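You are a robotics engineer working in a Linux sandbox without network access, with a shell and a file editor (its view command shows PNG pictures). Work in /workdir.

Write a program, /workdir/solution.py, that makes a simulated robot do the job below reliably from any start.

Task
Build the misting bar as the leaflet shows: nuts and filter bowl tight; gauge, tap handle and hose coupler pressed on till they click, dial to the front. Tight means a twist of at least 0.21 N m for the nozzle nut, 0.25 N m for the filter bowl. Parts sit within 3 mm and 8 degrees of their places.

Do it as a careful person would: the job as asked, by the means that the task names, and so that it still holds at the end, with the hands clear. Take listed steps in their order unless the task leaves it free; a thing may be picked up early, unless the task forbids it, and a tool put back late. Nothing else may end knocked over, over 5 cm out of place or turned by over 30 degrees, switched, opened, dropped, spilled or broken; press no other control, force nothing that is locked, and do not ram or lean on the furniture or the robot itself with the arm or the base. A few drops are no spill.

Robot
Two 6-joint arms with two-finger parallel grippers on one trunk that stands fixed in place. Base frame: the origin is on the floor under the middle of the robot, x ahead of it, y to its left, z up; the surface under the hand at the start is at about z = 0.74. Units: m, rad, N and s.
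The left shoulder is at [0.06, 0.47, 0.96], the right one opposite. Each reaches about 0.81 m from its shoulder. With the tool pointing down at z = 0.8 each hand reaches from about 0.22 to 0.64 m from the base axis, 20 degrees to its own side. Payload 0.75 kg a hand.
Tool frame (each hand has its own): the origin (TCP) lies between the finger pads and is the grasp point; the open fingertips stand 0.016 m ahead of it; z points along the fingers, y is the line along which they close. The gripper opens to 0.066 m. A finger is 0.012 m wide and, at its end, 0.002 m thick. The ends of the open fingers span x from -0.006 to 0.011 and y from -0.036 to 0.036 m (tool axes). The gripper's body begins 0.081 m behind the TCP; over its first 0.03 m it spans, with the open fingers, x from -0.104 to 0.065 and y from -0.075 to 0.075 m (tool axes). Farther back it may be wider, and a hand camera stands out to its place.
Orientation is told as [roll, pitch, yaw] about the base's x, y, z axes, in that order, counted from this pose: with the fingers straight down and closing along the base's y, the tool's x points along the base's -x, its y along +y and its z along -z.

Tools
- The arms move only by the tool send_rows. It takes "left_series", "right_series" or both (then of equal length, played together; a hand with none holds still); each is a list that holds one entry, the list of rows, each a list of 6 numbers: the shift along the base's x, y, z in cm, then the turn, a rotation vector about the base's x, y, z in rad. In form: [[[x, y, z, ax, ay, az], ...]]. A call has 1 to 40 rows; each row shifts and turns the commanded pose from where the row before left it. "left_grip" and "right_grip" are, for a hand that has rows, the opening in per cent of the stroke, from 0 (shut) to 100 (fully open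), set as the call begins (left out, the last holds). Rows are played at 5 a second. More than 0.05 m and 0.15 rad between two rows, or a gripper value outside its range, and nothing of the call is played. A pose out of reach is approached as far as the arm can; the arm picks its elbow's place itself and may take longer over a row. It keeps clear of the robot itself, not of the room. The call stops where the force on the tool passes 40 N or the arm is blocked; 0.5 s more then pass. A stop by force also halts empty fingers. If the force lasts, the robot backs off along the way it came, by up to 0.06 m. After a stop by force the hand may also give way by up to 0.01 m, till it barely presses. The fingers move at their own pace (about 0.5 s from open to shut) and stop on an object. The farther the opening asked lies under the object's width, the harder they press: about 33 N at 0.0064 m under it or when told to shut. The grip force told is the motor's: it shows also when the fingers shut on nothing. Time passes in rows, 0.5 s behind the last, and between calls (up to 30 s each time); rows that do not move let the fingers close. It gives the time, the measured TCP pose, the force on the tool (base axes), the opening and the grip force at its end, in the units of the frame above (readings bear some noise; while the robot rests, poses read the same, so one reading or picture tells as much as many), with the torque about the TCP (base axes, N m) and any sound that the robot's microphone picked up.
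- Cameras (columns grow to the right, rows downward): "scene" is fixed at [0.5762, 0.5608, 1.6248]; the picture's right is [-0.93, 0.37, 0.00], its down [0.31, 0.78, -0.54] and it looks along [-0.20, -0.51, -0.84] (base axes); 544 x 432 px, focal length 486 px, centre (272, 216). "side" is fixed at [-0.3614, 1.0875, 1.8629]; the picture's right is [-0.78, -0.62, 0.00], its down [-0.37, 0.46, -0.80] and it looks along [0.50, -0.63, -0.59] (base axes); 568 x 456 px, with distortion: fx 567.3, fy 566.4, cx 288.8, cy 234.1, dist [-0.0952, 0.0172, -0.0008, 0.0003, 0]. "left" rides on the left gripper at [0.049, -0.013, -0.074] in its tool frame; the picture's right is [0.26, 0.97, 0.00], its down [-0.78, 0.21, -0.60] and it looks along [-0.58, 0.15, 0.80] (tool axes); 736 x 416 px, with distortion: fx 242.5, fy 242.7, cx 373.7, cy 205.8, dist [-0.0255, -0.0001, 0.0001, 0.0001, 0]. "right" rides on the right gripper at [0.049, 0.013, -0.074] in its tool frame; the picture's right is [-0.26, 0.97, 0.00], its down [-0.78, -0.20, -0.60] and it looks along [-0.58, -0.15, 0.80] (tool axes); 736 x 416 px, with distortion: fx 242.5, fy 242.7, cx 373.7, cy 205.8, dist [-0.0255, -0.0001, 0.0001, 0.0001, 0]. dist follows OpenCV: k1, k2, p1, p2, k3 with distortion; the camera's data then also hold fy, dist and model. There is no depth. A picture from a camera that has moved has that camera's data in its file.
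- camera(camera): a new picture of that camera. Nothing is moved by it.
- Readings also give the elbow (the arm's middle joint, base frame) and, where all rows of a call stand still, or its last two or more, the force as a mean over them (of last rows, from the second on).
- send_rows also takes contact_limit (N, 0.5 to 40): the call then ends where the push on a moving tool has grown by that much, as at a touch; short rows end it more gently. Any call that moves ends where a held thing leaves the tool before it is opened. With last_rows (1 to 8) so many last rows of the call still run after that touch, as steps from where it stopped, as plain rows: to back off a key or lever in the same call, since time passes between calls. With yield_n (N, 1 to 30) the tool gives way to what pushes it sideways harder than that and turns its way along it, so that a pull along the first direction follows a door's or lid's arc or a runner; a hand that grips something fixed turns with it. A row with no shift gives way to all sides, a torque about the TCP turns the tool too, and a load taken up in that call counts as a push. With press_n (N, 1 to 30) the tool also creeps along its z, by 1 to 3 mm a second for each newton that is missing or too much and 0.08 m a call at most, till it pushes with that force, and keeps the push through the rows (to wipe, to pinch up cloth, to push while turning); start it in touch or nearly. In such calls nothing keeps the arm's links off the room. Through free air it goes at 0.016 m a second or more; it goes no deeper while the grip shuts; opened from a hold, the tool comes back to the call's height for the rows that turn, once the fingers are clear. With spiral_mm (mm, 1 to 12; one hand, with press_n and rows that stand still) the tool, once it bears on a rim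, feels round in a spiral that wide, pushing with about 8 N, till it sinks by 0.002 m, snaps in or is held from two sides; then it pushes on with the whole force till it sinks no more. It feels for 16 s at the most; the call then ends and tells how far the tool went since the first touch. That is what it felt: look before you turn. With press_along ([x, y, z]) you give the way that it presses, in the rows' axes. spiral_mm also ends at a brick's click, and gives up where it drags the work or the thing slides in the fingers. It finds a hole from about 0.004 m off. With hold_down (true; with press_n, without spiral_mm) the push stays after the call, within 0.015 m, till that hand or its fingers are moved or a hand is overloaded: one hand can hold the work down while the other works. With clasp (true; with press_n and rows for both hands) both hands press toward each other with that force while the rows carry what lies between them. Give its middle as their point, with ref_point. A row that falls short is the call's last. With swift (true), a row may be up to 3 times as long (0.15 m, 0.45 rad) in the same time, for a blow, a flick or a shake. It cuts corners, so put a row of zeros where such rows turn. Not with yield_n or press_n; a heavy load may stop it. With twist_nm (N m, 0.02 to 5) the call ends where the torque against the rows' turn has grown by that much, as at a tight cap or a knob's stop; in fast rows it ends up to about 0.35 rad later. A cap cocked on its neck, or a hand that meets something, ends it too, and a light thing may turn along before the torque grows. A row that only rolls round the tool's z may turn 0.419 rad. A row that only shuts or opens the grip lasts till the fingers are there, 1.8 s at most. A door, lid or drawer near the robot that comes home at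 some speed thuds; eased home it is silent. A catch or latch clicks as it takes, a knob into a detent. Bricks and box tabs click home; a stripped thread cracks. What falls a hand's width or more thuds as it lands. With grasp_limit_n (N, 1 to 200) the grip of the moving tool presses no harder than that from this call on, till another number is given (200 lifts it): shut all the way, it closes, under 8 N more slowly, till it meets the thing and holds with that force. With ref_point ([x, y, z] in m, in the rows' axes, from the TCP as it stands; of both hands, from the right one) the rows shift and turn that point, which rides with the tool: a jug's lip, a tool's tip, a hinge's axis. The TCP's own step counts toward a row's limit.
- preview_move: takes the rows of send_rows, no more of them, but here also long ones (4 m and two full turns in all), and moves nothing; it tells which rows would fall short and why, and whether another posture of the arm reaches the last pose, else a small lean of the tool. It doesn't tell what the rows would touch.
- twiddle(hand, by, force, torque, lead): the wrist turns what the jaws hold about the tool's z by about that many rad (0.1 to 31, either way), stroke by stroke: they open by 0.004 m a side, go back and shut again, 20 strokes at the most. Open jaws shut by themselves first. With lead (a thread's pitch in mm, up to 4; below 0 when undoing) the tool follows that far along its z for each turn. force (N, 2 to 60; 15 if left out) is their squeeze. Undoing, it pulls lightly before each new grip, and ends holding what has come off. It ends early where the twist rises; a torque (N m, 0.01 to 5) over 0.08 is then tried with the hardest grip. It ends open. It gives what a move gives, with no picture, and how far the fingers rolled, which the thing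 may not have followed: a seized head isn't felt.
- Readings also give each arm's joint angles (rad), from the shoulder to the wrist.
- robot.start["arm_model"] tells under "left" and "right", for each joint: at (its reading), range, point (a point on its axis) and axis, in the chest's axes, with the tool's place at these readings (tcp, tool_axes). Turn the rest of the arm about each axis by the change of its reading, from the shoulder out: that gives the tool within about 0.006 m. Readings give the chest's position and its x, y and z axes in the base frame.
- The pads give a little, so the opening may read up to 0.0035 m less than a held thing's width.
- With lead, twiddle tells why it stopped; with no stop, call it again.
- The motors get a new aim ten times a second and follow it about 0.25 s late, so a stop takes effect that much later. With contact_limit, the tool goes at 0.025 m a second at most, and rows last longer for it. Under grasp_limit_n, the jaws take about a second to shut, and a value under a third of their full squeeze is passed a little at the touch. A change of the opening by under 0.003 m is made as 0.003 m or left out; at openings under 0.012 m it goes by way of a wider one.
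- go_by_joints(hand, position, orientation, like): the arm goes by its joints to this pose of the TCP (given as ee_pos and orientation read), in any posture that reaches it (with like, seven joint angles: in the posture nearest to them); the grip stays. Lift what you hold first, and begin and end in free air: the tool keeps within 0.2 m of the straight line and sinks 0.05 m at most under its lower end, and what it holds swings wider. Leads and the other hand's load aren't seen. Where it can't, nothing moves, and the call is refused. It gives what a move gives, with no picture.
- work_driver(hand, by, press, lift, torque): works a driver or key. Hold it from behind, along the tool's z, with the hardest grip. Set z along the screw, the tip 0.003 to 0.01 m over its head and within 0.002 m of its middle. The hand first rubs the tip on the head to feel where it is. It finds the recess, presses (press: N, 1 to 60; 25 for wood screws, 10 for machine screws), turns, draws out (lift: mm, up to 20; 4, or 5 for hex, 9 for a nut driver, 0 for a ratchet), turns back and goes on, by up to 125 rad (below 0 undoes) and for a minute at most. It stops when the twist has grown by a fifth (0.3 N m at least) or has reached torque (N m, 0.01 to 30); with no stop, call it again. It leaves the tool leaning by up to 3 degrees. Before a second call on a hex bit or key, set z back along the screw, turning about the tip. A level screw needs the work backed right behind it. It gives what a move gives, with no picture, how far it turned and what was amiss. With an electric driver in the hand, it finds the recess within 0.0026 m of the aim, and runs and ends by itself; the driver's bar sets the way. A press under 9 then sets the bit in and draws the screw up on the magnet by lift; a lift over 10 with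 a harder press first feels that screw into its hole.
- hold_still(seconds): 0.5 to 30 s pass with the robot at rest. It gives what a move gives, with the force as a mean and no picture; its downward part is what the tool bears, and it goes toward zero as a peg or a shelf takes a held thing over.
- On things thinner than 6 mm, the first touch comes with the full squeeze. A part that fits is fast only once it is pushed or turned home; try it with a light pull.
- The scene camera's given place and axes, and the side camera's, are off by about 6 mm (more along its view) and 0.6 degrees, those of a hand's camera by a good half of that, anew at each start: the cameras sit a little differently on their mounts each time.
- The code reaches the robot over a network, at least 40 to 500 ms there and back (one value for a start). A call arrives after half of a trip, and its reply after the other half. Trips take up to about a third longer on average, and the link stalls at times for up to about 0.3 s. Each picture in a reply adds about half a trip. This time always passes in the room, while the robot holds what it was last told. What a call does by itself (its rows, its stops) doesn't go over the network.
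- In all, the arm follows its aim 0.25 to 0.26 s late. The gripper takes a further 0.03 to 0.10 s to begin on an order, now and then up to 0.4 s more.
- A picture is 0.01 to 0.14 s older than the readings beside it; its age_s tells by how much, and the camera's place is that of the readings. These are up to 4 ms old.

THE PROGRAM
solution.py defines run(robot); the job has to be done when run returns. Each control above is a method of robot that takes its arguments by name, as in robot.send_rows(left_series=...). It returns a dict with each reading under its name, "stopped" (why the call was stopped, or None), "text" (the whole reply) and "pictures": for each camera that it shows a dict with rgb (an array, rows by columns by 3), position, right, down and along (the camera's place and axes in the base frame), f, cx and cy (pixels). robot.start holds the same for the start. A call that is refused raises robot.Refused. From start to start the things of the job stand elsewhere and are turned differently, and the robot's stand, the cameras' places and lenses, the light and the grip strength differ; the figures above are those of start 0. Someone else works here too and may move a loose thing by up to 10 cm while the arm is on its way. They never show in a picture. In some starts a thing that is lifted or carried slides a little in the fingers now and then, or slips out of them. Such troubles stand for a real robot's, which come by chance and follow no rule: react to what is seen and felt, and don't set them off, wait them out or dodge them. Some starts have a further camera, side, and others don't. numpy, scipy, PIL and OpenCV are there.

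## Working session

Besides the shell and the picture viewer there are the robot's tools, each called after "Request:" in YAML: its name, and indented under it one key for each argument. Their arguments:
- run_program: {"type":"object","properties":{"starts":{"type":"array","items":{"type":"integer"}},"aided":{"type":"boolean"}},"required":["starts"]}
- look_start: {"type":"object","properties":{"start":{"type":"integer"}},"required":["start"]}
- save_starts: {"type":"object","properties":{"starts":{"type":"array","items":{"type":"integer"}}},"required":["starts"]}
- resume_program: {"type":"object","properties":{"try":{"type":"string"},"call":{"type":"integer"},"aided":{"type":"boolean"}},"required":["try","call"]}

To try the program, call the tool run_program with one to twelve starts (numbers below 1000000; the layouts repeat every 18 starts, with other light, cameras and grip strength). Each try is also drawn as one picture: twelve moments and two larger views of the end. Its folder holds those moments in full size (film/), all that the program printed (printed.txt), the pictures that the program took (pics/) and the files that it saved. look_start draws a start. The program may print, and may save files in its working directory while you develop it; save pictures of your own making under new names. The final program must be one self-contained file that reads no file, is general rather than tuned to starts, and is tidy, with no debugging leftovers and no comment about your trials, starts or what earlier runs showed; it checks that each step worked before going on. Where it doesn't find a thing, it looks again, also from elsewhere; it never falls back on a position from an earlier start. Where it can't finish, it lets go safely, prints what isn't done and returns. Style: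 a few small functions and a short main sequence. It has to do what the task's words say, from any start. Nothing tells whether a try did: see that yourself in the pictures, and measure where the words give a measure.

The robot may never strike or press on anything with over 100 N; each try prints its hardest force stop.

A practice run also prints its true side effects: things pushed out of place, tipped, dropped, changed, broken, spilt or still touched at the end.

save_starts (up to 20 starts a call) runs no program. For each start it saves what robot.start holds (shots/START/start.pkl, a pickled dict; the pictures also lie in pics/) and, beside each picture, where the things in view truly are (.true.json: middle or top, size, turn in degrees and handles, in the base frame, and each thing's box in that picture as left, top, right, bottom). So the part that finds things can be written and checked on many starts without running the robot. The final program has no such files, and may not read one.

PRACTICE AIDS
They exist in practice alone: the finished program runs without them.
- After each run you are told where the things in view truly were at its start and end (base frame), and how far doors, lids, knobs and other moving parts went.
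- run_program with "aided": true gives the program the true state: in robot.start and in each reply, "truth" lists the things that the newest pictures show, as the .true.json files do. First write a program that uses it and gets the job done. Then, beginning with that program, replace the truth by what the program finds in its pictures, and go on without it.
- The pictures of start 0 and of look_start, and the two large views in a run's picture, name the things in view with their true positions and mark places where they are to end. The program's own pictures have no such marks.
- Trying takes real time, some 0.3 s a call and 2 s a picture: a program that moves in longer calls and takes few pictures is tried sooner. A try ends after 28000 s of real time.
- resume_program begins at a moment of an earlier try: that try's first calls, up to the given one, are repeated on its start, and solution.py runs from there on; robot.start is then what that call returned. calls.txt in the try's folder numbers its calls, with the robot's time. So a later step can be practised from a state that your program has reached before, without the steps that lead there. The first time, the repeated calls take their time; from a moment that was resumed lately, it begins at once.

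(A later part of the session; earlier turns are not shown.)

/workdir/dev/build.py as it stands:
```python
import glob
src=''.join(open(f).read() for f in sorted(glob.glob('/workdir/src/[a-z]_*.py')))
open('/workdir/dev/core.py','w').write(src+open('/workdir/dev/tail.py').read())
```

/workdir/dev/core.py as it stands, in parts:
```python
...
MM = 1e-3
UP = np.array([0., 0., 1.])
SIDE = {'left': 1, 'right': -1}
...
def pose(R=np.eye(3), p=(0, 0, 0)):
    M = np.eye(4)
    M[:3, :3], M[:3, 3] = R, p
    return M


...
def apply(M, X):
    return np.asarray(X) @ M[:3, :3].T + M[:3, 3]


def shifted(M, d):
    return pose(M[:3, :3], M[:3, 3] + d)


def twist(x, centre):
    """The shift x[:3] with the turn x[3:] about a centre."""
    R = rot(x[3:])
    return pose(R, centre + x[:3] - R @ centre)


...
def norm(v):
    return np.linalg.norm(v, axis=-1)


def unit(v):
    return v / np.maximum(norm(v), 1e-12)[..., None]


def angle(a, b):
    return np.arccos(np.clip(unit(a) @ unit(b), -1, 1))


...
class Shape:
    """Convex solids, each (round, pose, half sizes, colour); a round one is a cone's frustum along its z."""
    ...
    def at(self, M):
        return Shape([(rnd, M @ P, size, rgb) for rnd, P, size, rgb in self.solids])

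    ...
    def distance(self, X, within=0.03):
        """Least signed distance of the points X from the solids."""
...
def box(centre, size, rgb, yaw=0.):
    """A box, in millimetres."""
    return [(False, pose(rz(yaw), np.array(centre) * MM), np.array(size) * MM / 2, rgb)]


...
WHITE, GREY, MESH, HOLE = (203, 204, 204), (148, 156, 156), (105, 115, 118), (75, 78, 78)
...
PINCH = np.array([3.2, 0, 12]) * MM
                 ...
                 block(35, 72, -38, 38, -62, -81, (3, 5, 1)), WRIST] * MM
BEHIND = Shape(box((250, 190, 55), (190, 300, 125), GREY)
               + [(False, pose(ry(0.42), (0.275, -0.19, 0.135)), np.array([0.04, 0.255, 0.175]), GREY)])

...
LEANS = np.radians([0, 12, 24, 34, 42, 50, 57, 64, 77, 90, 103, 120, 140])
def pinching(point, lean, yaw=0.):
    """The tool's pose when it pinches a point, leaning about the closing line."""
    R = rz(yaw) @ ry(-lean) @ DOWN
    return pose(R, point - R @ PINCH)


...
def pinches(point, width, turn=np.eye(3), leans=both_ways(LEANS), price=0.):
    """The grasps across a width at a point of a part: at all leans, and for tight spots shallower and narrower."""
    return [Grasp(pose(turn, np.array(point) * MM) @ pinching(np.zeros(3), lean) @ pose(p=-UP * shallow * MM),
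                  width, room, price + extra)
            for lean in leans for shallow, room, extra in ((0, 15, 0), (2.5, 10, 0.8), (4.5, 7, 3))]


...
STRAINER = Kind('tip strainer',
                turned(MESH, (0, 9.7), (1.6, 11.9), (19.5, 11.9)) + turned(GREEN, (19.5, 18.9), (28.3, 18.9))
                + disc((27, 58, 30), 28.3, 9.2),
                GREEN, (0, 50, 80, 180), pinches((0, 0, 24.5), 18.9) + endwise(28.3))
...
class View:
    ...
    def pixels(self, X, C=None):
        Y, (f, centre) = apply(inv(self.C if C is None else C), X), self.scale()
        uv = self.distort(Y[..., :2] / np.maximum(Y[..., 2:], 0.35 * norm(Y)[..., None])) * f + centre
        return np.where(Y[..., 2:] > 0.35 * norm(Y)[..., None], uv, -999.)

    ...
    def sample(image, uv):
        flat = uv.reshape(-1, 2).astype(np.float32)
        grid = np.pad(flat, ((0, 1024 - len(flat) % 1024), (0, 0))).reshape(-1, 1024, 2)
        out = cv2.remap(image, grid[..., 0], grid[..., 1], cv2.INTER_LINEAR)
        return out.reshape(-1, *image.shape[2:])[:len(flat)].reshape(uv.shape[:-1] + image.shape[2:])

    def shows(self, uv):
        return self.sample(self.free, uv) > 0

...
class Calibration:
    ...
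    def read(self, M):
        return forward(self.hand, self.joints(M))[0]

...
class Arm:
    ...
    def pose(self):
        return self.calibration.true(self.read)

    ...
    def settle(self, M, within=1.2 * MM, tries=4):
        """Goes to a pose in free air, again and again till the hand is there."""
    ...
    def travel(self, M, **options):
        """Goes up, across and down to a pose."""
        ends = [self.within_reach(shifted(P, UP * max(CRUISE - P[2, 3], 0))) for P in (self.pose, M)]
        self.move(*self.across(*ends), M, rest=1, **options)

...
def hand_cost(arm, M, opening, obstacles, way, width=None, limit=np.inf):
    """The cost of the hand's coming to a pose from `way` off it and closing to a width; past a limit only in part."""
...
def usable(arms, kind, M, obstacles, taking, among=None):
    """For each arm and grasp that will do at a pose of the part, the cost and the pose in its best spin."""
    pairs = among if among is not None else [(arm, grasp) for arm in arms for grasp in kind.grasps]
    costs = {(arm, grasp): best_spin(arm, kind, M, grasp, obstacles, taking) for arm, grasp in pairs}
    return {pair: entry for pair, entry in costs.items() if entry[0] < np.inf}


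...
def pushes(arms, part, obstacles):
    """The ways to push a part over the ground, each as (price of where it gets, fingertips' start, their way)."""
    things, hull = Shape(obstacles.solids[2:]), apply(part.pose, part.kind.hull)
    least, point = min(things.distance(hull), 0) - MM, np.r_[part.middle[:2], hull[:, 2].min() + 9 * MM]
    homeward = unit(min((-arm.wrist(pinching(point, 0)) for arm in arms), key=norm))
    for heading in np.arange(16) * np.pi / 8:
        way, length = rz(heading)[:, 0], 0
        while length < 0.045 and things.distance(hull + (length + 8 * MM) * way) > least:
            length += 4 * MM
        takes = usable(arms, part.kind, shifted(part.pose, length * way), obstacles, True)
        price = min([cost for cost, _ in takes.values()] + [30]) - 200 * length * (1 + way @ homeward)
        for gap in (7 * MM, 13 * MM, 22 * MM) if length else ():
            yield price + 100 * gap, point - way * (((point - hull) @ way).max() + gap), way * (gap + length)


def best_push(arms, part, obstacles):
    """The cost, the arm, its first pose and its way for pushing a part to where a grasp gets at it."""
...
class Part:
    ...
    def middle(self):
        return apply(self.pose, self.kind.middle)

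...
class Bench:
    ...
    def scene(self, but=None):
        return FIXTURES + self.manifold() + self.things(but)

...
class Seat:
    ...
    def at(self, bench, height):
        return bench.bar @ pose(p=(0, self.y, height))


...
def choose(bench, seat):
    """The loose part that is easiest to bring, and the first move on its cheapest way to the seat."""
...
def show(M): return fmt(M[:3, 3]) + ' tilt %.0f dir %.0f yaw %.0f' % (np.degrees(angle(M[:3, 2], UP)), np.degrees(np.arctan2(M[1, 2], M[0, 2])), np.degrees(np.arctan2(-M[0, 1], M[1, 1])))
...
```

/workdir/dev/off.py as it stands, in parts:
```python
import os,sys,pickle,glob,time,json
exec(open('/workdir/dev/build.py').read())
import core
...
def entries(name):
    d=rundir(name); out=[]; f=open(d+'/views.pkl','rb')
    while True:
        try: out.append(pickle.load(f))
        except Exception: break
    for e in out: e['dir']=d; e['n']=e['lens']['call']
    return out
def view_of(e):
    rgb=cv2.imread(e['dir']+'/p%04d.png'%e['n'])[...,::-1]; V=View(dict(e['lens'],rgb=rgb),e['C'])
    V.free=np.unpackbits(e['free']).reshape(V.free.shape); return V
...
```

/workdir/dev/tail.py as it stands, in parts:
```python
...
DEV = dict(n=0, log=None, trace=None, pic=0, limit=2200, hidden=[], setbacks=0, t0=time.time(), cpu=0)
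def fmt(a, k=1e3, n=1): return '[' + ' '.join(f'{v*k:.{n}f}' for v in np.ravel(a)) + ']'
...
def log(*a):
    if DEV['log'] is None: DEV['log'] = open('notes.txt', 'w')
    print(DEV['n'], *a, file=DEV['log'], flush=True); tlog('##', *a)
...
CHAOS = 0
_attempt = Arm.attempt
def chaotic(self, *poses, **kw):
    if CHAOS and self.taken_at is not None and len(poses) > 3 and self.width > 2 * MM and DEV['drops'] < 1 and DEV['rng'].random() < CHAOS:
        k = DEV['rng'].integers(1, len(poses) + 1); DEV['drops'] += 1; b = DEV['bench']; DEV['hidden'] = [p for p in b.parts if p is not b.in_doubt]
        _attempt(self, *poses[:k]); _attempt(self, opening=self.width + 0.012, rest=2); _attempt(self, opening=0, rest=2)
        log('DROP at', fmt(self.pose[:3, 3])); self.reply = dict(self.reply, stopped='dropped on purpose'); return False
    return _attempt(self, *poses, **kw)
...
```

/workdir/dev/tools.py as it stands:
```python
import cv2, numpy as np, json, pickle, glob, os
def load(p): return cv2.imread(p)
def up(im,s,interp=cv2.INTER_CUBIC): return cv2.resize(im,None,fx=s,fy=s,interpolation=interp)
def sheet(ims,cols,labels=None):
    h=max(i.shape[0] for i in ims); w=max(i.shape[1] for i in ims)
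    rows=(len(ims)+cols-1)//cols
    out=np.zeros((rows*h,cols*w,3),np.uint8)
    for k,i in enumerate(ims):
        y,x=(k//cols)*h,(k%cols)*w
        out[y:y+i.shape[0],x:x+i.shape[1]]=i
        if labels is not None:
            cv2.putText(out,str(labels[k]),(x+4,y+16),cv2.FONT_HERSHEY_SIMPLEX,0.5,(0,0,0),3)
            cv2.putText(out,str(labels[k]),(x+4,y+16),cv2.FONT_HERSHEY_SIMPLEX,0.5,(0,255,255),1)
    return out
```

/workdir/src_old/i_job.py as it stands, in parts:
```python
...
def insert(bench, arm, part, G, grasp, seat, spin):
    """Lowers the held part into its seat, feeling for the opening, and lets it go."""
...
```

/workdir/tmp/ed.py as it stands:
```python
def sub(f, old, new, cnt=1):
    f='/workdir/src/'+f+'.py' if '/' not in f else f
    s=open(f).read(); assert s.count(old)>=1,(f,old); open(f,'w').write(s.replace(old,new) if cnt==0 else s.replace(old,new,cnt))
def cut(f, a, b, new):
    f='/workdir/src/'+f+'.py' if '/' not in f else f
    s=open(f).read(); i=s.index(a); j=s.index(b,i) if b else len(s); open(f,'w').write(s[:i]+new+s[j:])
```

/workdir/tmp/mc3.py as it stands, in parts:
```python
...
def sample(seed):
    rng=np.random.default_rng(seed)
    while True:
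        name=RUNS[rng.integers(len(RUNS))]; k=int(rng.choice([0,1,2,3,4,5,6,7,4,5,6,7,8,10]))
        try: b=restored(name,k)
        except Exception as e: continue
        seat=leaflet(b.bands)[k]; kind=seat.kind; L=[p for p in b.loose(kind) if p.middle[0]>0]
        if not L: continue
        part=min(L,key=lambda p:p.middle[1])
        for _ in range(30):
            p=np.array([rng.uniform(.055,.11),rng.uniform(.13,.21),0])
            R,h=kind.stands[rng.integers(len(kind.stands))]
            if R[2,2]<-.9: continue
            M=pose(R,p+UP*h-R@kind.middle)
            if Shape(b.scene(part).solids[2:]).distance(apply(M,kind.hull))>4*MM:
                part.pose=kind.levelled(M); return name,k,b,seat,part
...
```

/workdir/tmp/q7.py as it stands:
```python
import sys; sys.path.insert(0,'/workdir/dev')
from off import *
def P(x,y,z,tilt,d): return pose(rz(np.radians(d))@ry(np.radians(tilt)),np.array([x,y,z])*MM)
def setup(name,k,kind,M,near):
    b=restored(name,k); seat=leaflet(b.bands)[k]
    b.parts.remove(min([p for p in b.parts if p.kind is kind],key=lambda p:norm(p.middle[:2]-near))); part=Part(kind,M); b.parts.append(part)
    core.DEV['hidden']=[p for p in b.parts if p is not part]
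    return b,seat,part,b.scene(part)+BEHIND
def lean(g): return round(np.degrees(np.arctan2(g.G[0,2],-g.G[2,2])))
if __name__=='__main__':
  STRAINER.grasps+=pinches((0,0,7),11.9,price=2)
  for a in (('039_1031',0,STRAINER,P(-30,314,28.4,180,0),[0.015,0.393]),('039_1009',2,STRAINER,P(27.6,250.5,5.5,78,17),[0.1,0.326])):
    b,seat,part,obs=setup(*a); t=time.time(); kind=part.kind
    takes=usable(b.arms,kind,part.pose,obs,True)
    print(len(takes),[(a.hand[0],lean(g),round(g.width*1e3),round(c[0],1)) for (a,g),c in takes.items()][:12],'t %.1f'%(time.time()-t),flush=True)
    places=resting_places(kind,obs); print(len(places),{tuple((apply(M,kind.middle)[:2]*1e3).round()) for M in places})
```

```bash
cd /workdir; cat > tmp/cl3.py <<'E'
import sys; sys.path.insert(0,'/workdir/dev')
from off import *
xs,ys,zs=np.arange(.13,.31,.002),np.arange(.04,.36,.002),np.arange(-.008,.17,.003)
G=np.stack(np.meshgrid(xs,ys,indexing='ij'),-1); total=np.zeros((len(zs),)+G.shape[:2]); cnt=total.copy()
for name in '031_74','031_75','030_58':
    E=[e for e in entries(name) if 'C' in e and 'free' in e]; V=[]
    for e in E:
        if e['C'][2,3]<.14 or any(norm(e['C'][:3,3]-v.C[:3,3])<.025 for v in V): continue
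        v=view_of(e)
        if v.shows(v.pixels(np.array([[.19,.2,.05],[.2,.25,.05],[.2,.12,.03]]))).sum()>=2: V.append(v)
    print(name,len(V)); V=V[:24]
    for iz,z in enumerate(zs):
        X=np.c_[G.reshape(-1,2),np.full(G.shape[0]*G.shape[1],z)]; I=[];W=[]
        for v in V:
            p=v.pixels(X); g=v.sample(v.rgb.mean(2).astype(np.float32),p).reshape(G.shape[:2]).astype(np.float32); ok=v.shows(p).reshape(G.shape[:2])&(g>45)
            g=g-cv2.GaussianBlur(g,(0,0),3); g=g/np.sqrt(cv2.GaussianBlur(g*g,(0,0),3)+2); I.append(g*ok); W.append(cv2.erode(ok.astype(np.uint8),np.ones((5,5),np.uint8)))
        I=np.array(I)*np.array(W); n=np.sum(W,0); total[iz]+=cv2.GaussianBlur(I.sum(0)**2-(I**2).sum(0),(0,0),2.5); cnt[iz]+=cv2.GaussianBlur((n*(n-1.)),(0,0),2.5)
S=total/(cnt+20); H=zs[S.argmax(0)]*1e3; Q=S.max(0)
print('y  ',' '.join('%3d'%round(y*1e3) for y in ys[5::7]))
for i in range(0,len(xs),5): print('%3d'%round(xs[i]*1e3),' '.join('%3d'%h if q>.15 else '  .' for h,q in zip(H[i,5::7],Q[i,5::7])))
E
python tmp/cl3.py
```

```text
031_74 16
031_75 16
030_58 17
y    50  64  78  92 106 120 134 148 162 176 190 204 218 232 246 260 274 288 302 316 330 344 358
130   .  16   .  16   .  -5  -5  -5  10  10   6   4   6   6  13  10   .  -8  -8  -8  -8  -8  -8
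140   .   .   .   .   .   .   .   .   4   1  -5  -2  -5  -2   4   4   1   .   .   .   .   .  64
150   .   .   .   .   .   .   .   .  -2  -5  10   6  -8  -5   1  -2  -5   .   .   .   .   .  64
160   .   .   .   .   1  -8   .  -8  -8   1  -2   6   4   4  -2   6  -8   .   .   .   .   .  64
170   .   .   .  -2  -5  -5   .   1   .   1   4   1   1   4  -2   6   1   .   .   .   .   .  64
180  43   .  -2  -2   6  -5   .  -2   .   4   6  13   1  10   6  16  -2   1   .   .   .   .  64
190   .   .  -2  -2  22  -5  -2  -2   .   4   6  13  13  19  28  16  16   1   .   .   .   .  64
200   .  -2  -2  -2  25  19   . 109  -2   4  28  22  19  22  43  46  46  31   .   .   .   .  64
210   .  -2   1  25  25  25   6   4   4  31  34  73  22  79  46  49  81  64  37   .   .   .   .
220   .   1   1  25  28  25  16  25  22  37  46  43  31  97 109 103  97  81  40   .   .  -5   .
230   .   1   4  25  31  28  22  28  52  43  46 103 103 118 111 106 106   .  34   .   .   .   .
240   .   .   4  28  31  28  31  43  67  70 106 106 103 118 114 109  52   .  84   .   .   .   .
250   .   .  28  31  34  37  37  52  67 109 111 109 121 121 114 109   .  10  84  88   .   .   .
260   .   .  28  31  37  40  46  55 111 111 111 124 124 124   . 111   .  97  46  88   .   .  -2
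270   .   .  31  34  37  46  46 124 111 111 127 124 124   1  49 111 111 106  97  88  76   .   .
280   .   .  34  37  49  52  52  64 114 133 127   .   .  76   . 114 111 106  97   .   .   .  10
290   .   .  37  40  46  52  81  70 118 136 136   . 124   .   . 114  40 103  94   .   .  81   .
300   .   .  37  46  46  52  84  67 127 136 136 127 124 118   . 111  40  97   .   .   .   .   .
```

```bash
cd /workdir/tmp; python - <<'E'
from ed import *
sub('b_model','''BEHIND = Shape(box((250, 190, 55), (190, 300, 125), GREY)
''','''BEHIND = Shape(box((250, 190, 30), (190, 300, 80), GREY) + box((270, 210, 55), (160, 260, 130), GREY)
''')
E
cd ..; sed -i "s/if R\[2,2\]<-.9: continue/if R[2,2]<-.9 or norm(b.arms[0].wrist(pinching(p,0))[:2])>.66: continue/" tmp/mc3.py; sed -i "s/^RUNS=.*/RUNS=['038_1008','031_73','031_74','031_75','030_58','038_1013','030_60','031_79','030_62','031_81','030_64','031_83','031_84','030_67','031_86','031_87','031_88','031_89']/" tmp/mc3.py
mkdir -p /tmp/olddev; cp dev/*.py /tmp/olddev/; sed -i 's#/workdir/src/#/workdir/src_v3/#; s#/workdir/dev/core.py#/tmp/olddev/core.py#' /tmp/olddev/build.py; sed -i 's#/workdir/dev/build.py#/tmp/olddev/build.py#' /tmp/olddev/off.py; sed 's#/workdir/dev#/tmp/olddev#' tmp/mc3.py > tmp/mc3o.py
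(timeout 560 python tmp/mc3o.py 0 80 > tmp/mc30.txt 2>&1 &) ; timeout 560 python tmp/mc3.py 0 80 > tmp/mc31.txt 2>&1; wc -l tmp/mc3[01].txt; python - <<'E'
a=open('/workdir/tmp/mc30.txt').read().splitlines(); b=open('/workdir/tmp/mc31.txt').read().splitlines()
for x,y in zip(a,b):
    if 'NONE' in x+y or 'push' in x+y: print(x,'   ==>',y[y.index('|'):])
E
```

```text
  80 tmp/mc30.txt
  80 tmp/mc31.txt
 160 total
0 031_87 4 orange nozzle [ 55. 199.] 103 | push 5.8 lean 34 [ 0. 48.] (4s) | take 3.6    ==> | push 2.8 lean 34 [ 0. 48.] (5s) | take 3.6
1 030_62 7 blue nozzle [107. 142.] 103 | NONE (9s)    ==> | push 9.2 lean 12 [ 0. 48.] (18s) | take 7.5
2 031_73 4 orange nozzle [100. 137.] 43 | NONE (5s)    ==> | NONE (19s)
3 031_86 1 tip strainer [ 68. 194.] 80 | push 27.2 lean 24 [ -0. -48.] (5s) | NONE (4s)    ==> | take 9.4
4 030_67 10 nozzle nut [ 85. 202.] 90 | NONE (5s)    ==> | NONE (19s)
5 031_84 7 blue nozzle [ 99. 171.] 103 | NONE (5s)    ==> | NONE (18s)
6 030_62 7 blue nozzle [ 74. 160.] 103 | push -5.1 lean 0 [ 0. 48.] (12s) | take 1.9    ==> | push -10.1 lean 0 [-18.  44.] (13s) | take 1.9
7 031_84 8 nozzle nut [100. 194.] 90 | NONE (6s)    ==> | take 3.5
8 030_58 10 nozzle nut [ 73. 193.] 90 | push -6.4 lean 0 [ 0. 48.] (13s) | take 1.3    ==> | take 1.4
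12 031_89 10 nozzle nut [ 61. 202.] 90 | push 33.8 lean 34 [-6. -6.] (8s) | push 32.3 lean 34 [-2. -4.] (7s) | NONE (7s)    ==> | push 40.7 lean 34 [ -8. -18.] (22s) | NONE (16s)
19 030_60 8 nozzle nut [ 70. 135.] 90 | NONE (9s)    ==> | take 10.3
23 038_1008 5 blue nozzle [ 62. 208.] 103 | push 32.4 lean 34 [-8. -8.] (4s) | NONE (4s)    ==> | push 39.1 lean 34 [-8. -8.] (17s) | NONE (14s)
24 031_74 7 blue nozzle [ 86. 176.] 103 | NONE (4s)    ==> | take 10.0
27 038_1008 5 blue nozzle [ 61. 201.] 43 | NONE (7s)    ==> | NONE (22s)
28 031_83 7 blue nozzle [104. 191.] 103 | NONE (13s)    ==> | take 6.4
33 030_60 7 blue nozzle [105. 150.] 103 | NONE (5s)    ==> | NONE (22s)
36 031_79 5 blue nozzle [104. 162.] 103 | NONE (7s)    ==> | take 3.4
37 031_74 5 blue nozzle [ 73. 166.] 103 | NONE (9s)    ==> | take 11.1
39 030_58 7 blue nozzle [ 62. 155.] 103 | push 22.0 lean 0 [ -0. -48.] (13s) | push 27.3 lean 12 [ 0. 48.] (13s) | push 22.0 lean 0 [ -0. -48.] (13s) | push 27.3 lean 12 [ 0. 48.] (13s)    ==> | take 7.5
40 030_64 6 orange nozzle [ 93. 205.] 43 | NONE (12s)    ==> | take 1.9
41 031_84 1 tip strainer [100. 198.] 50 | NONE (9s)    ==> | take 1.5
42 031_83 6 orange nozzle [102. 186.] 43 | NONE (13s)    ==> | take 1.8
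45 031_84 7 blue nozzle [ 83. 192.] 103 | NONE (6s)    ==> | take 6.5
47 031_74 1 tip strainer [ 65. 190.] 80 | push 1.8 lean 24 [ 0. 48.] (5s) | take 2.0    ==> | push -1.7 lean 12 [18. 44.] (8s) | take 1.8
48 031_74 5 blue nozzle [ 88. 171.] 43 | NONE (8s)    ==> | take 10.4
49 038_1008 5 blue nozzle [ 61. 201.] 103 | NONE (4s)    ==> | NONE (19s)
53 030_67 0 tip strainer [ 61. 183.] 80 | push 8.3 lean 34 [ -6. -15.] (6s) | take 4.3    ==> | take 3.7
54 031_87 4 orange nozzle [ 60. 166.] 43 | NONE (6s)    ==> | NONE (21s)
55 030_67 8 nozzle nut [ 83. 208.] 90 | NONE (6s)    ==> | take 4.3
57 031_87 7 blue nozzle [ 79. 188.] 43 | NONE (4s)    ==> | NONE (17s)
61 031_79 5 blue nozzle [ 97. 184.] 103 | NONE (14s)    ==> | take 2.0
62 030_64 6 orange nozzle [ 98. 153.] 43 | NONE (5s)    ==> | take 6.0
63 030_62 7 blue nozzle [110. 146.] 103 | NONE (8s)    ==> | take 7.9
64 031_81 10 nozzle nut [ 84. 135.] 0 | NONE (27s)    ==> | NONE (44s)
66 031_88 8 nozzle nut [ 93. 136.] 90 | NONE (6s)    ==> | NONE (22s)
67 031_86 5 blue nozzle [ 63. 192.] 43 | NONE (6s)    ==> | NONE (19s)
68 038_1013 5 blue nozzle [ 89. 208.] 103 | NONE (15s)    ==> | take 3.9
69 031_84 7 blue nozzle [103. 189.] 103 | NONE (4s)    ==> | NONE (18s)
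70 031_83 5 blue nozzle [ 95. 156.] 43 | NONE (10s)    ==> | take 2.8
71 030_62 7 blue nozzle [ 97. 181.] 103 | NONE (13s)    ==> | take 1.4
73 031_89 10 nozzle nut [ 64. 197.] 90 | NONE (5s)    ==> | NONE (18s)
74 030_60 7 blue nozzle [ 92. 184.] 43 | NONE (8s)    ==> | take 5.0
76 030_62 10 nozzle nut [ 93. 188.] 90 | NONE (11s)    ==> | take 3.7
77 031_83 7 blue nozzle [ 68. 157.] 103 | push 26.6 lean 0 [-18. -44.] (8s) | NONE (6s)    ==> | push 5.3 lean 0 [34. 34.] (14s) | take 6.4
78 031_75 7 blue nozzle [ 75. 176.] 43 | NONE (4s)    ==> | NONE (16s)
```

```bash
cd /workdir; cat > tmp/mc5.py <<'E'
import sys; sys.path.insert(0,'/workdir/tmp')
from mc3 import *
def push2(arms, part, obstacles,rolls):
    around, best = obstacles + part.kind.shape.at(part.pose), (np.inf,)
    for price, start, way in sorted(pushes(arms, part, obstacles), key=lambda push: push[0]):
        for arm, lean, yaw, roll in product(arms[:1], LEANS[1:6], np.arange(-8,4) * np.pi / 12, rolls):
            P = pinching(start, lean, yaw) @ twist(np.array([0,0,0,0,0,roll]),PINCH)
            cost = price + hand_cost(arm, P, 0, around, 0.03 * UP, limit=best[0] - price) if price < best[0] else np.inf
            if cost < best[0]:
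                best = min(best, (cost + hand_cost(arm, P, 0, obstacles, way), arm, P, way,roll), key=lambda push: push[0])
    return best
for seed in eval(sys.argv[1]):
    name,k,b,seat,part=sample(seed); out=[]; head=(seed,name,k,part.kind.name,(part.middle[:2]*1e3).round(),round(np.degrees(np.arccos(part.pose[2,2]))))
    for _ in range(3):
        obs=b.scene(part)+BEHIND; t=time.time(); takes=usable(b.arms,part.kind,part.pose,obs,True)
        if takes: out.append('take %.1f'%min(c for c,_ in takes.values())); break
        c=push2(b.arms,part,obs,(0,-.7,.7,-1.57,1.57))
        if c[0]==np.inf: out.append('NONE (%.0fs)'%(time.time()-t)); break
        u=unit(c[3]); gap=((apply(part.pose,part.kind.hull)-apply(c[2],PINCH))@u).min(); d=c[3]-u*gap
        out.append('push %.1f lean %.0f roll %.1f %s (%.0fs)'%(c[0],np.degrees(angle(c[2][:3,2],-UP)),c[4],(d[:2]*1e3).round(),time.time()-t)); part.pose=shifted(part.pose,d)
    print(*head,'|',' | '.join(out),flush=True)
E
(timeout 570 python tmp/mc5.py "[2,4,5,12,23,27,33,49]" > tmp/mc30.txt 2>&1 &) ; sleep 2; timeout 570 python tmp/mc5.py "[54,57,64,66,67,69,73,78]" > tmp/mc31.txt 2>&1; sleep 5; cat tmp/mc3[01].txt
```

```text
2 031_73 4 orange nozzle [100. 137.] 43 | NONE (28s)
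4 030_67 10 nozzle nut [ 85. 202.] 90 | NONE (25s)
5 031_84 7 blue nozzle [ 99. 171.] 103 | NONE (26s)
12 031_89 10 nozzle nut [ 61. 202.] 90 | push 33.3 lean 34 roll 1.6 [ -8. -18.] (29s) | NONE (25s)
23 038_1008 5 blue nozzle [ 62. 208.] 103 | push 36.3 lean 34 roll 1.6 [-8. -8.] (27s) | push 37.0 lean 34 roll 1.6 [-3. -7.] (21s) | NONE (19s)
54 031_87 4 orange nozzle [ 60. 166.] 43 | NONE (25s)
57 031_87 7 blue nozzle [ 79. 188.] 43 | NONE (21s)
64 031_81 10 nozzle nut [ 84. 135.] 0 | NONE (52s)
66 031_88 8 nozzle nut [ 93. 136.] 90 | NONE (36s)
67 031_86 5 blue nozzle [ 63. 192.] 43 | NONE (30s)
69 031_84 7 blue nozzle [103. 189.] 103 | NONE (30s)
73 031_89 10 nozzle nut [ 64. 197.] 90 | push 33.7 lean 34 roll 1.6 [ -6. -15.] (26s) | NONE (19s)
78 031_75 7 blue nozzle [ 75. 176.] 43 | NONE (25s)
```

```bash
cd /workdir; grep -E "found blue" runs/039_start1012/notes.txt | tail -3; grep "== STEP" runs/039_start1012/notes.txt | sed -n '6,8p'; cat > tmp/q8.py <<'E'
import sys; sys.path.insert(0,'/workdir/tmp')
from q7 import *
a=eval(sys.argv[1])
if len(sys.argv)>2: STRAINER.grasps+=pinches((0,0,7),11.9,price=2)
b,seat,part,obs=setup(*a); t=time.time()
takes=usable(b.arms,part.kind,part.pose,obs,True); print(len(takes),[(a.hand[0],lean(g),round(g.width*1e3),round(c[0],1)) for (a,g),c in takes.items()][:12],flush=True)
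_,m=choose(b,seat); print('%.1f'%m[0],(lean(m[2]),show(m[4])) if len(m)>1 else '','t %.0f'%(time.time()-t))
E
(timeout 560 python tmp/q8.py "('039_1031',0,STRAINER,P(-30,314,28.4,180,0),[0.015,0.393])" > tmp/o1.txt 2>&1 &) ; timeout 560 python tmp/q8.py "('039_1031',0,STRAINER,P(-30,314,28.4,180,0),[0.015,0.393])" stem; sleep 10; cat tmp/o1.txt
```

```text
361 found blue nozzle 198 [96.2 133.4 1.8] tilt 42 dir 114 yaw -66
368 found blue nozzle 183 [96.5 133.1 1.8] tilt 42 dir 113 yaw -67
375 found blue nozzle 188 [96.3 133.3 1.8] tilt 42 dir 113 yaw -67
167 == STEP 5 blue nozzle real 414 cpu 114
204 == STEP 6 orange nozzle real 466 cpu 123
264 == STEP 7 blue nozzle real 719 cpu 210
7 [('l', -140, 19, np.float64(5.4)), ('l', 140, 12, np.float64(1.9)), ('l', 140, 12, np.float64(1.4)), ('l', 140, 12, np.float64(1.4)), ('l', -140, 12, np.float64(1.6)), ('l', -140, 12, np.float64(1.4)), ('l', -140, 12, np.float64(1.4))]
inf  t 384
1 [('l', -140, 19, np.float64(5.4))]
inf  t 227
```

```bash
cd /workdir/tmp; python - <<'E'
from ed import *
sub('g_plan','''    """The ways to push a part over the ground, each as (price of where it gets, fingertips' start, their way)."""
    things, hull = Shape(obstacles.solids[2:]), apply(part.pose, part.kind.hull)
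    least, point = min(things.distance(hull), 0) - MM, np.r_[part.middle[:2], hull[:, 2].min() + 9 * MM]
''','''    """The ways to push a part over the ground, each as (price of where it gets, fingertips' start, their way).

    One that stands on its head is pushed high up, to lay it down."""
    things, hull = Shape(obstacles.solids[2:]), apply(part.pose, part.kind.hull)
    height = hull[:, 2].max() - 2 * MM if part.pose[2, 2] < -0.9 else hull[:, 2].min() + 9 * MM
    least, point = min(things.distance(hull), 0) - MM, np.r_[part.middle[:2], height]
''')
sub('g_plan','''            cost = price + hand_cost(arm, P, 0, around, 0.03 * UP, limit=best[0] - price) if price < best[0] else np.inf
''','''            cost = price + hand_cost(arm, P, 0, around, 0.03 * UP, limit=best[0] - price)
''')
sub('g_plan','''    for price, start, way in sorted(pushes(arms, part, obstacles), key=lambda push: push[0]):
''','''    for price, start, way in sorted(pushes(arms, part, obstacles), key=lambda push: push[0]):
        if price > best[0]:
            break
''')
E
cd ..; python mk.py final; cat > tmp/q9.py <<'E'
import sys; sys.path.insert(0,'/workdir/tmp')
from q7 import *
b,seat,part,obs=setup('039_1031',0,STRAINER,P(-30,314,28.4,180,0),[0.015,0.393]); t=time.time()
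c=best_push(b.arms,part,obs); print(c[0],show(c[2]),c[3],time.time()-t)
E
(timeout 300 python tmp/q9.py > tmp/o1.txt 2>&1 &); sleep 2; timeout 560 python tmp/q8.py "('039_1012',7,NOZZLES[BLUE],P(96.3,133.3,1.8,42,113),[0.09,0.2])"; sleep 20; cat tmp/o1.txt
```

```text
1867 lines
unused [] long []
16 [('l', 24, 13, np.float64(9.1)), ('l', 24, 13, np.float64(7.7)), ('l', 24, 13, np.float64(7.3)), ('l', 34, 13, np.float64(9.2)), ('l', 34, 13, np.float64(8.9)), ('l', 34, 13, np.float64(2.8)), ('l', 42, 13, np.float64(8.6)), ('l', 42, 13, np.float64(8.3)), ('l', 42, 13, np.float64(8.3)), ('l', -12, 13, np.float64(9.7)), ('l', -24, 13, np.float64(7.2)), ('l', -24, 13, np.float64(6.9))]
6.3 (34, '[1.1 38.0 62.6] tilt 0 dir -5 yaw -45') t 1
-13.916561923660765 [-12.9 310.9 38.4] tilt 180 dir 0 yaw -75 [-0.055  0.     0.   ] 12.501986742019653
```

```bash
cd /workdir; sed -n 62,100p dev/tail.py; cat tmp/n.sh tmp/d.sh
```

```text
CHAOS = 0
_attempt = Arm.attempt
def chaotic(self, *poses, **kw):
    if CHAOS and self.taken_at is not None and len(poses) > 3 and self.width > 2 * MM and DEV['drops'] < 1 and DEV['rng'].random() < CHAOS:
        k = DEV['rng'].integers(1, len(poses) + 1); DEV['drops'] += 1; b = DEV['bench']; DEV['hidden'] = [p for p in b.parts if p is not b.in_doubt]
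        _attempt(self, *poses[:k]); _attempt(self, opening=self.width + 0.012, rest=2); _attempt(self, opening=0, rest=2)
        log('DROP at', fmt(self.pose[:3, 3])); self.reply = dict(self.reply, stopped='dropped on purpose'); return False
    return _attempt(self, *poses, **kw)
Arm.attempt = chaotic
_loose = Bench.loose
Bench.loose = lambda self, kind: [p for p in _loose(self, kind) if p not in DEV['hidden']]
def run(robot):
    robot = Counted(robot); DEV['rng'] = np.random.default_rng(int(abs(robot.start['left_ee_pos'][0] * 1e4 + robot.start['right_ee_pos'][1] * 1e7)))
    try:
        bench, k0 = restore(robot, RESUME) if RESUME else (Bench(robot), 0)
        if not RESUME: persist(partial(prepare, bench), 3)
        log('bands', [NOZZLES[b].name for b in bench.bands], 'cpu %.0f' % time.process_time())
        ok = True
        for k, seat in enumerate(leaflet(bench.bands)):
            if k in STEPS and (k >= k0 or AGAIN):
                DEV.update(drops=0, hidden=[], bench=bench); store(bench, k); log('== STEP', k, seat.kind.name, 'real %.0f cpu %.0f' % (time.time() - DEV['t0'], time.process_time()))
                if not persist(partial(fit, bench, seat), 14):
                    log('FAILED', k); print('FAILED', k, seat.kind.name); ok = False
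                    if not GO_ON: break
        store(bench, 18)
        persist(partial(finish, bench), 3)
        log('END', ok, 'real %.0f cpu %.0f' % (time.time() - DEV['t0'], time.process_time()))
    except Abort as e:
        log('ABORT', e, 'real %.0f cpu %.0f' % (time.time() - DEV['t0'], time.process_time())); print('ABORT', e)
    except Exception:
        log('CRASH', traceback.format_exc()); raise
#!/bin/bash
# n.sh RUN START from to
awk -v a=${3:-0} -v b=${4:-99999} '$1>=a && $1<=b' runs/$1_start$2/notes.txt | grep -v -e found -e turned -e 'in hand' -e survey | grep -v 'sighted.*True' | sed 's/ real.*//' | awk '{ if ($2=="sunk,") printf " %s", $4; else if ($2!="==") printf "\n%s", substr($0,1,150)}'; echo
#!/bin/bash
# drops and what followed, short
grep -v "sighted\|in hand\|sunk\|turned\|STEP\|^2[0-9] found\|survey\|bands\|screw\|dropped on purpose" /workdir/runs/$1_start$2/notes.txt | sed 's/ yaw [-0-9]*//g; s/ -> .*//; s/ w \[[0-9.]*\]//; s/SETBACK the/!/' | awk -v a=${3:-0} -v b=${4:-9999} '$1>=a && $1<=b' | awk '{k=$2 $3 $4 $5 $6; sub(/[0-9]+\[.*/,"",k); n[k]++; if(n[k]<=4 || $2=="DROP") print}' | cut -c1-120
```

```bash
cd /workdir; python - <<'E'
s=open('dev/tail.py').read()
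s=s.replace('''def chaotic(self, *poses, **kw):
''','''def chaotic(self, *poses, **kw):
    if CHAOS < 0 and self.taken_at is not None and len(poses) > 3 and self.width > 2 * MM and DEV['drops'] < 1:
        DEV['drops'] += 1; b = DEV['bench']; rng = DEV['rng']; obs = b.scene(b.in_doubt) + BEHIND
        for _ in range(40 if rng.random() < -CHAOS else 0):
            p = np.array([rng.uniform(.065, .1), rng.uniform(.14, .215) * SIDE[self.hand], rng.uniform(.035, .06)])
            c, P = min(((hand_cost(self, P, self.width + .012, obs, .03 * UP), P) for P in [pinching(p, l, y) for l in LEANS[:5] for y in np.radians(range(-60, 61, 15))]), key=lambda e: e[0])
            if c < 6:
                DEV['hidden'] = [q for q in b.parts if q is not b.in_doubt]; DEV['drops'] += 1
                self.travel(shifted(P, .03 * UP)); self.settle(P); _attempt(self, opening=self.width + 0.012, rest=2); _attempt(self, shifted(P, .03 * UP)); _attempt(self, opening=0, rest=2)
                log('DROP at', fmt(self.pose[:3, 3])); self.reply = dict(self.reply, stopped='dropped on purpose'); return False
''').replace("    if CHAOS and self.taken_at","    if CHAOS > 0 and self.taken_at")
open('dev/tail.py','w').write(s)
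E
python mk.py dev "range(10)" go c=-0.7
```

```text
1997 lines
```

Request:
run_program:
  starts: [1012,1013,1016,1014]

```text
start 1012: the program ran to its end; ended at 281 s after 116 calls; force stops 0; side effects: none; picture: runs/041_start1012/film.png
truly, at the start (base frame, m): misting manifold middle [0.445, -0.03, 0.78], turned -90.0 degrees; tip strainer middle [0.31, 0.409, 0.762], turned 147.0 degrees; misting nozzle middle [0.269, 0.406, 0.76], turned 122.0 degrees; tip strainer middle [0.296, 0.283, 0.762], turned -10.0 degrees; misting nozzle middle [0.276, 0.359, 0.76], turned 93.0 degrees; tip strainer middle [0.296, 0.33, 0.762], turned -10.0 degrees; misting nozzle middle [0.535, 0.313, 0.76], turned -36.0 degrees; tip strainer middle [0.329, 0.223, 0.762], turned 79.0 degrees; misting nozzle middle [0.536, 0.203, 0.76], turned -18.0 degrees; sealing ring middle [0.415, -0.33, 0.759], turned -90.0 degrees; filter screen middle [0.454, -0.396, 0.775], turned -80.0 degrees; nozzle nut middle [0.273, 0.212, 0.761], turned 58.0 degrees; nozzle nut middle [0.38, 0.372, 0.761], turned -90.0 degrees; nozzle nut middle [0.44, 0.372, 0.761], turned -90.0 degrees; nozzle nut middle [0.5, 0.372, 0.761], turned -90.0 degrees; filter bowl middle [0.318, -0.261, 0.776], turned -177.0 degrees
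truly, at the end (base frame, m): misting manifold middle [0.445, -0.03, 0.78], turned -90.0 degrees; tip strainer middle [0.575, 0.144, 0.748], turned 170.0 degrees; misting nozzle middle [0.269, 0.406, 0.76], turned 122.0 degrees; tip strainer middle [0.296, 0.283, 0.762], turned -10.0 degrees; misting nozzle middle [0.276, 0.359, 0.76], turned 93.0 degrees; tip strainer middle [0.445, 0.182, 0.803], turned -10.0 degrees; misting nozzle middle [0.535, 0.313, 0.76], turned -36.0 degrees; tip strainer middle [0.329, 0.223, 0.762], turned 79.0 degrees; misting nozzle middle [0.536, 0.203, 0.76], turned -18.0 degrees; sealing ring middle [0.415, -0.33, 0.759], turned -90.0 degrees; filter screen middle [0.454, -0.396, 0.775], turned -80.0 degrees; nozzle nut middle [0.273, 0.212, 0.761], turned 58.0 degrees; nozzle nut middle [0.38, 0.372, 0.761], turned -90.0 degrees; nozzle nut middle [0.44, 0.372, 0.761], turned -90.0 degrees; nozzle nut middle [0.5, 0.372, 0.761], turned -90.0 degrees; filter bowl middle [0.318, -0.261, 0.776], turned -177.0 degrees
the left arm was stopped: dropped on purpose
the left arm was stopped: dropped on purpose
the left hand does not get to its place
no grasp gets at the tip strainer
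ABORT setbacks

start 1013: the program ran to its end; ended at 395 s after 216 calls; force stops 0; side effects: none; picture: runs/041_start1013/film.png
truly, at the start (base frame, m): misting manifold middle [0.445, 0.02, 0.78], turned -90.0 degrees; tip strainer middle [0.531, 0.357, 0.762], turned 106.0 degrees; misting nozzle middle [0.264, 0.417, 0.76], turned 94.0 degrees; tip strainer middle [0.46, 0.413, 0.762], turned 178.0 degrees; misting nozzle middle [0.286, 0.272, 0.76], turned 85.0 degrees; tip strainer middle [0.44, 0.305, 0.765], turned -90.0 degrees; misting nozzle middle [0.279, 0.334, 0.76], turned -73.0 degrees; tip strainer middle [0.5, 0.305, 0.765], turned -90.0 degrees; misting nozzle middle [0.527, 0.399, 0.76], turned -139.0 degrees; sealing ring middle [0.415, -0.28, 0.759], turned -90.0 degrees; filter screen middle [0.446, -0.46, 0.767], turned -138.0 degrees; nozzle nut middle [0.332, 0.272, 0.761], turned 127.0 degrees; nozzle nut middle [0.319, 0.396, 0.761], turned 129.0 degrees; nozzle nut middle [0.463, 0.457, 0.761], turned 60.0 degrees; nozzle nut middle [0.535, 0.444, 0.761], turned -72.0 degrees; filter bowl middle [0.527, -0.237, 0.776], turned -84.0 degrees
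truly, at the end (base frame, m): misting manifold middle [0.445, 0.02, 0.78], turned -90.0 degrees; tip strainer middle [0.445, 0.174, 0.803], turned 0.0 degrees; misting nozzle middle [0.264, 0.417, 0.76], turned 94.0 degrees; tip strainer middle [0.445, 0.232, 0.803], turned 163.0 degrees; misting nozzle middle [0.533, 0.203, 0.76], turned 129.0 degrees; tip strainer middle [0.445, 0.058, 0.803], turned -105.0 degrees; misting nozzle middle [0.445, 0.232, 0.823], turned 3.0 degrees; misting nozzle middle [0.527, 0.399, 0.76], turned -139.0 degrees; sealing ring middle [0.415, -0.28, 0.759], turned -90.0 degrees; filter screen middle [0.446, -0.46, 0.767], turned -138.0 degrees; nozzle nut middle [0.332, 0.272, 0.761], turned 127.0 degrees; nozzle nut middle [0.319, 0.396, 0.761], turned 129.0 degrees; nozzle nut middle [0.463, 0.457, 0.761], turned 60.0 degrees; nozzle nut middle [0.535, 0.444, 0.761], turned -72.0 degrees; filter bowl middle [0.527, -0.237, 0.776], turned -84.0 degrees; pressure gauge middle [0.415, -0.365, 0.783], turned -90.0 degrees
the left arm was stopped: dropped on purpose
the left arm was stopped: dropped on purpose
the left arm was stopped: dropped on purpose
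the left arm was stopped: dropped on purpose
ABORT setbacks

start 1016: the program ran to its end; ended at 431 s after 207 calls; force stops 0; side effects: none; picture: runs/041_start1016/film.png
truly, at the start (base frame, m): misting manifold middle [0.495, 0.07, 0.78], turned -90.0 degrees; tip strainer middle [0.328, 0.378, 0.756], turned 70.0 degrees; misting nozzle middle [0.437, 0.459, 0.76], turned 144.0 degrees; tip strainer middle [0.402, 0.385, 0.762], turned -56.0 degrees; misting nozzle middle [0.501, 0.388, 0.76], turned 144.0 degrees; tip strainer middle [0.305, 0.387, 0.762], turned 101.0 degrees; misting nozzle middle [0.425, 0.504, 0.76], turned -97.0 degrees; tip strainer middle [0.308, 0.462, 0.762], turned 58.0 degrees; misting nozzle middle [0.59, 0.38, 0.76], turned -4.0 degrees; sealing ring middle [0.465, -0.23, 0.759], turned -90.0 degrees; filter screen middle [0.573, -0.353, 0.775], turned -91.0 degrees; nozzle nut middle [0.315, 0.509, 0.761], turned 109.0 degrees; nozzle nut middle [0.499, 0.468, 0.761], turned -148.0 degrees; nozzle nut middle [0.405, 0.301, 0.761], turned 1.0 degrees; nozzle nut middle [0.55, 0.472, 0.761], turned -90.0 degrees; filter bowl middle [0.555, -0.23, 0.776], turned -90.0 degrees
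truly, at the end (base frame, m): misting manifold middle [0.495, 0.07, 0.78], turned -90.0 degrees; tip strainer middle [0.495, 0.108, 0.803], turned -53.0 degrees; misting nozzle middle [0.437, 0.459, 0.76], turned 144.0 degrees; tip strainer middle [0.495, 0.167, 0.803], turned 34.0 degrees; misting nozzle middle [0.501, 0.388, 0.76], turned 144.0 degrees; tip strainer middle [0.494, 0.282, 0.803], turned 86.0 degrees; misting nozzle middle [0.576, 0.242, 0.76], turned -127.0 degrees; tip strainer middle [0.495, 0.224, 0.803], turned 103.0 degrees; misting nozzle middle [0.59, 0.38, 0.76], turned -4.0 degrees; sealing ring middle [0.465, -0.23, 0.759], turned -90.0 degrees; filter screen middle [0.573, -0.353, 0.775], turned -91.0 degrees; nozzle nut middle [0.315, 0.509, 0.761], turned 109.0 degrees; nozzle nut middle [0.499, 0.468, 0.761], turned -148.0 degrees; nozzle nut middle [0.405, 0.301, 0.761], turned 1.0 degrees; nozzle nut middle [0.55, 0.472, 0.761], turned -90.0 degrees; filter bowl middle [0.555, -0.23, 0.776], turned -90.0 degrees
the left arm was stopped: dropped on purpose
the left arm was stopped: dropped on purpose
the left arm was stopped: dropped on purpose
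the left arm was stopped: dropped on purpose
ABORT setbacks

start 1014: the program ran to its end; ended at 387 s after 194 calls; force stops 0; side effects: none; picture: runs/041_start1014/film.png
truly, at the start (base frame, m): misting manifold middle [0.495, -0.03, 0.78], turned -90.0 degrees; tip strainer middle [0.325, 0.332, 0.762], turned 145.0 degrees; misting nozzle middle [0.315, 0.394, 0.76], turned -162.0 degrees; tip strainer middle [0.395, 0.218, 0.756], turned -45.0 degrees; misting nozzle middle [0.582, 0.257, 0.76], turned 30.0 degrees; tip strainer middle [0.363, 0.225, 0.762], turned 171.0 degrees; misting nozzle middle [0.434, 0.405, 0.76], turned -99.0 degrees; tip strainer middle [0.306, 0.233, 0.762], turned 100.0 degrees; misting nozzle middle [0.565, 0.209, 0.76], turned 174.0 degrees; sealing ring middle [0.465, -0.33, 0.759], turned -90.0 degrees; filter screen middle [0.505, -0.41, 0.775], turned 175.0 degrees; nozzle nut middle [0.399, 0.355, 0.761], turned 14.0 degrees; nozzle nut middle [0.509, 0.368, 0.761], turned -158.0 degrees; nozzle nut middle [0.343, 0.284, 0.761], turned -81.0 degrees; nozzle nut middle [0.588, 0.383, 0.761], turned 60.0 degrees; filter bowl middle [0.555, -0.33, 0.776], turned -90.0 degrees
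truly, at the end (base frame, m): misting manifold middle [0.495, -0.03, 0.78], turned -90.0 degrees; tip strainer middle [0.495, 0.124, 0.803], turned 159.0 degrees; misting nozzle middle [0.315, 0.394, 0.76], turned -162.0 degrees; tip strainer middle [0.333, 0.117, 0.756], turned -64.0 degrees; misting nozzle middle [0.582, 0.257, 0.76], turned 30.0 degrees; tip strainer middle [0.495, 0.065, 0.803], turned -100.0 degrees; misting nozzle middle [0.434, 0.405, 0.76], turned -99.0 degrees; tip strainer middle [0.495, 0.182, 0.803], turned -6.0 degrees; misting nozzle middle [0.565, 0.209, 0.76], turned 174.0 degrees; sealing ring middle [0.465, -0.33, 0.759], turned -90.0 degrees; filter screen middle [0.505, -0.41, 0.775], turned 175.0 degrees; nozzle nut middle [0.399, 0.355, 0.761], turned 14.0 degrees; nozzle nut middle [0.509, 0.368, 0.761], turned -159.0 degrees; nozzle nut middle [0.343, 0.284, 0.761], turned -81.0 degrees; nozzle nut middle [0.588, 0.383, 0.761], turned 60.0 degrees; filter bowl middle [0.555, -0.33, 0.776], turned -90.0 degrees
the left arm was stopped: dropped on purpose
the left arm was stopped: dropped on purpose
the left arm was stopped: dropped on purpose
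the tip strainer is not where it was seen
ABORT setbacks
```

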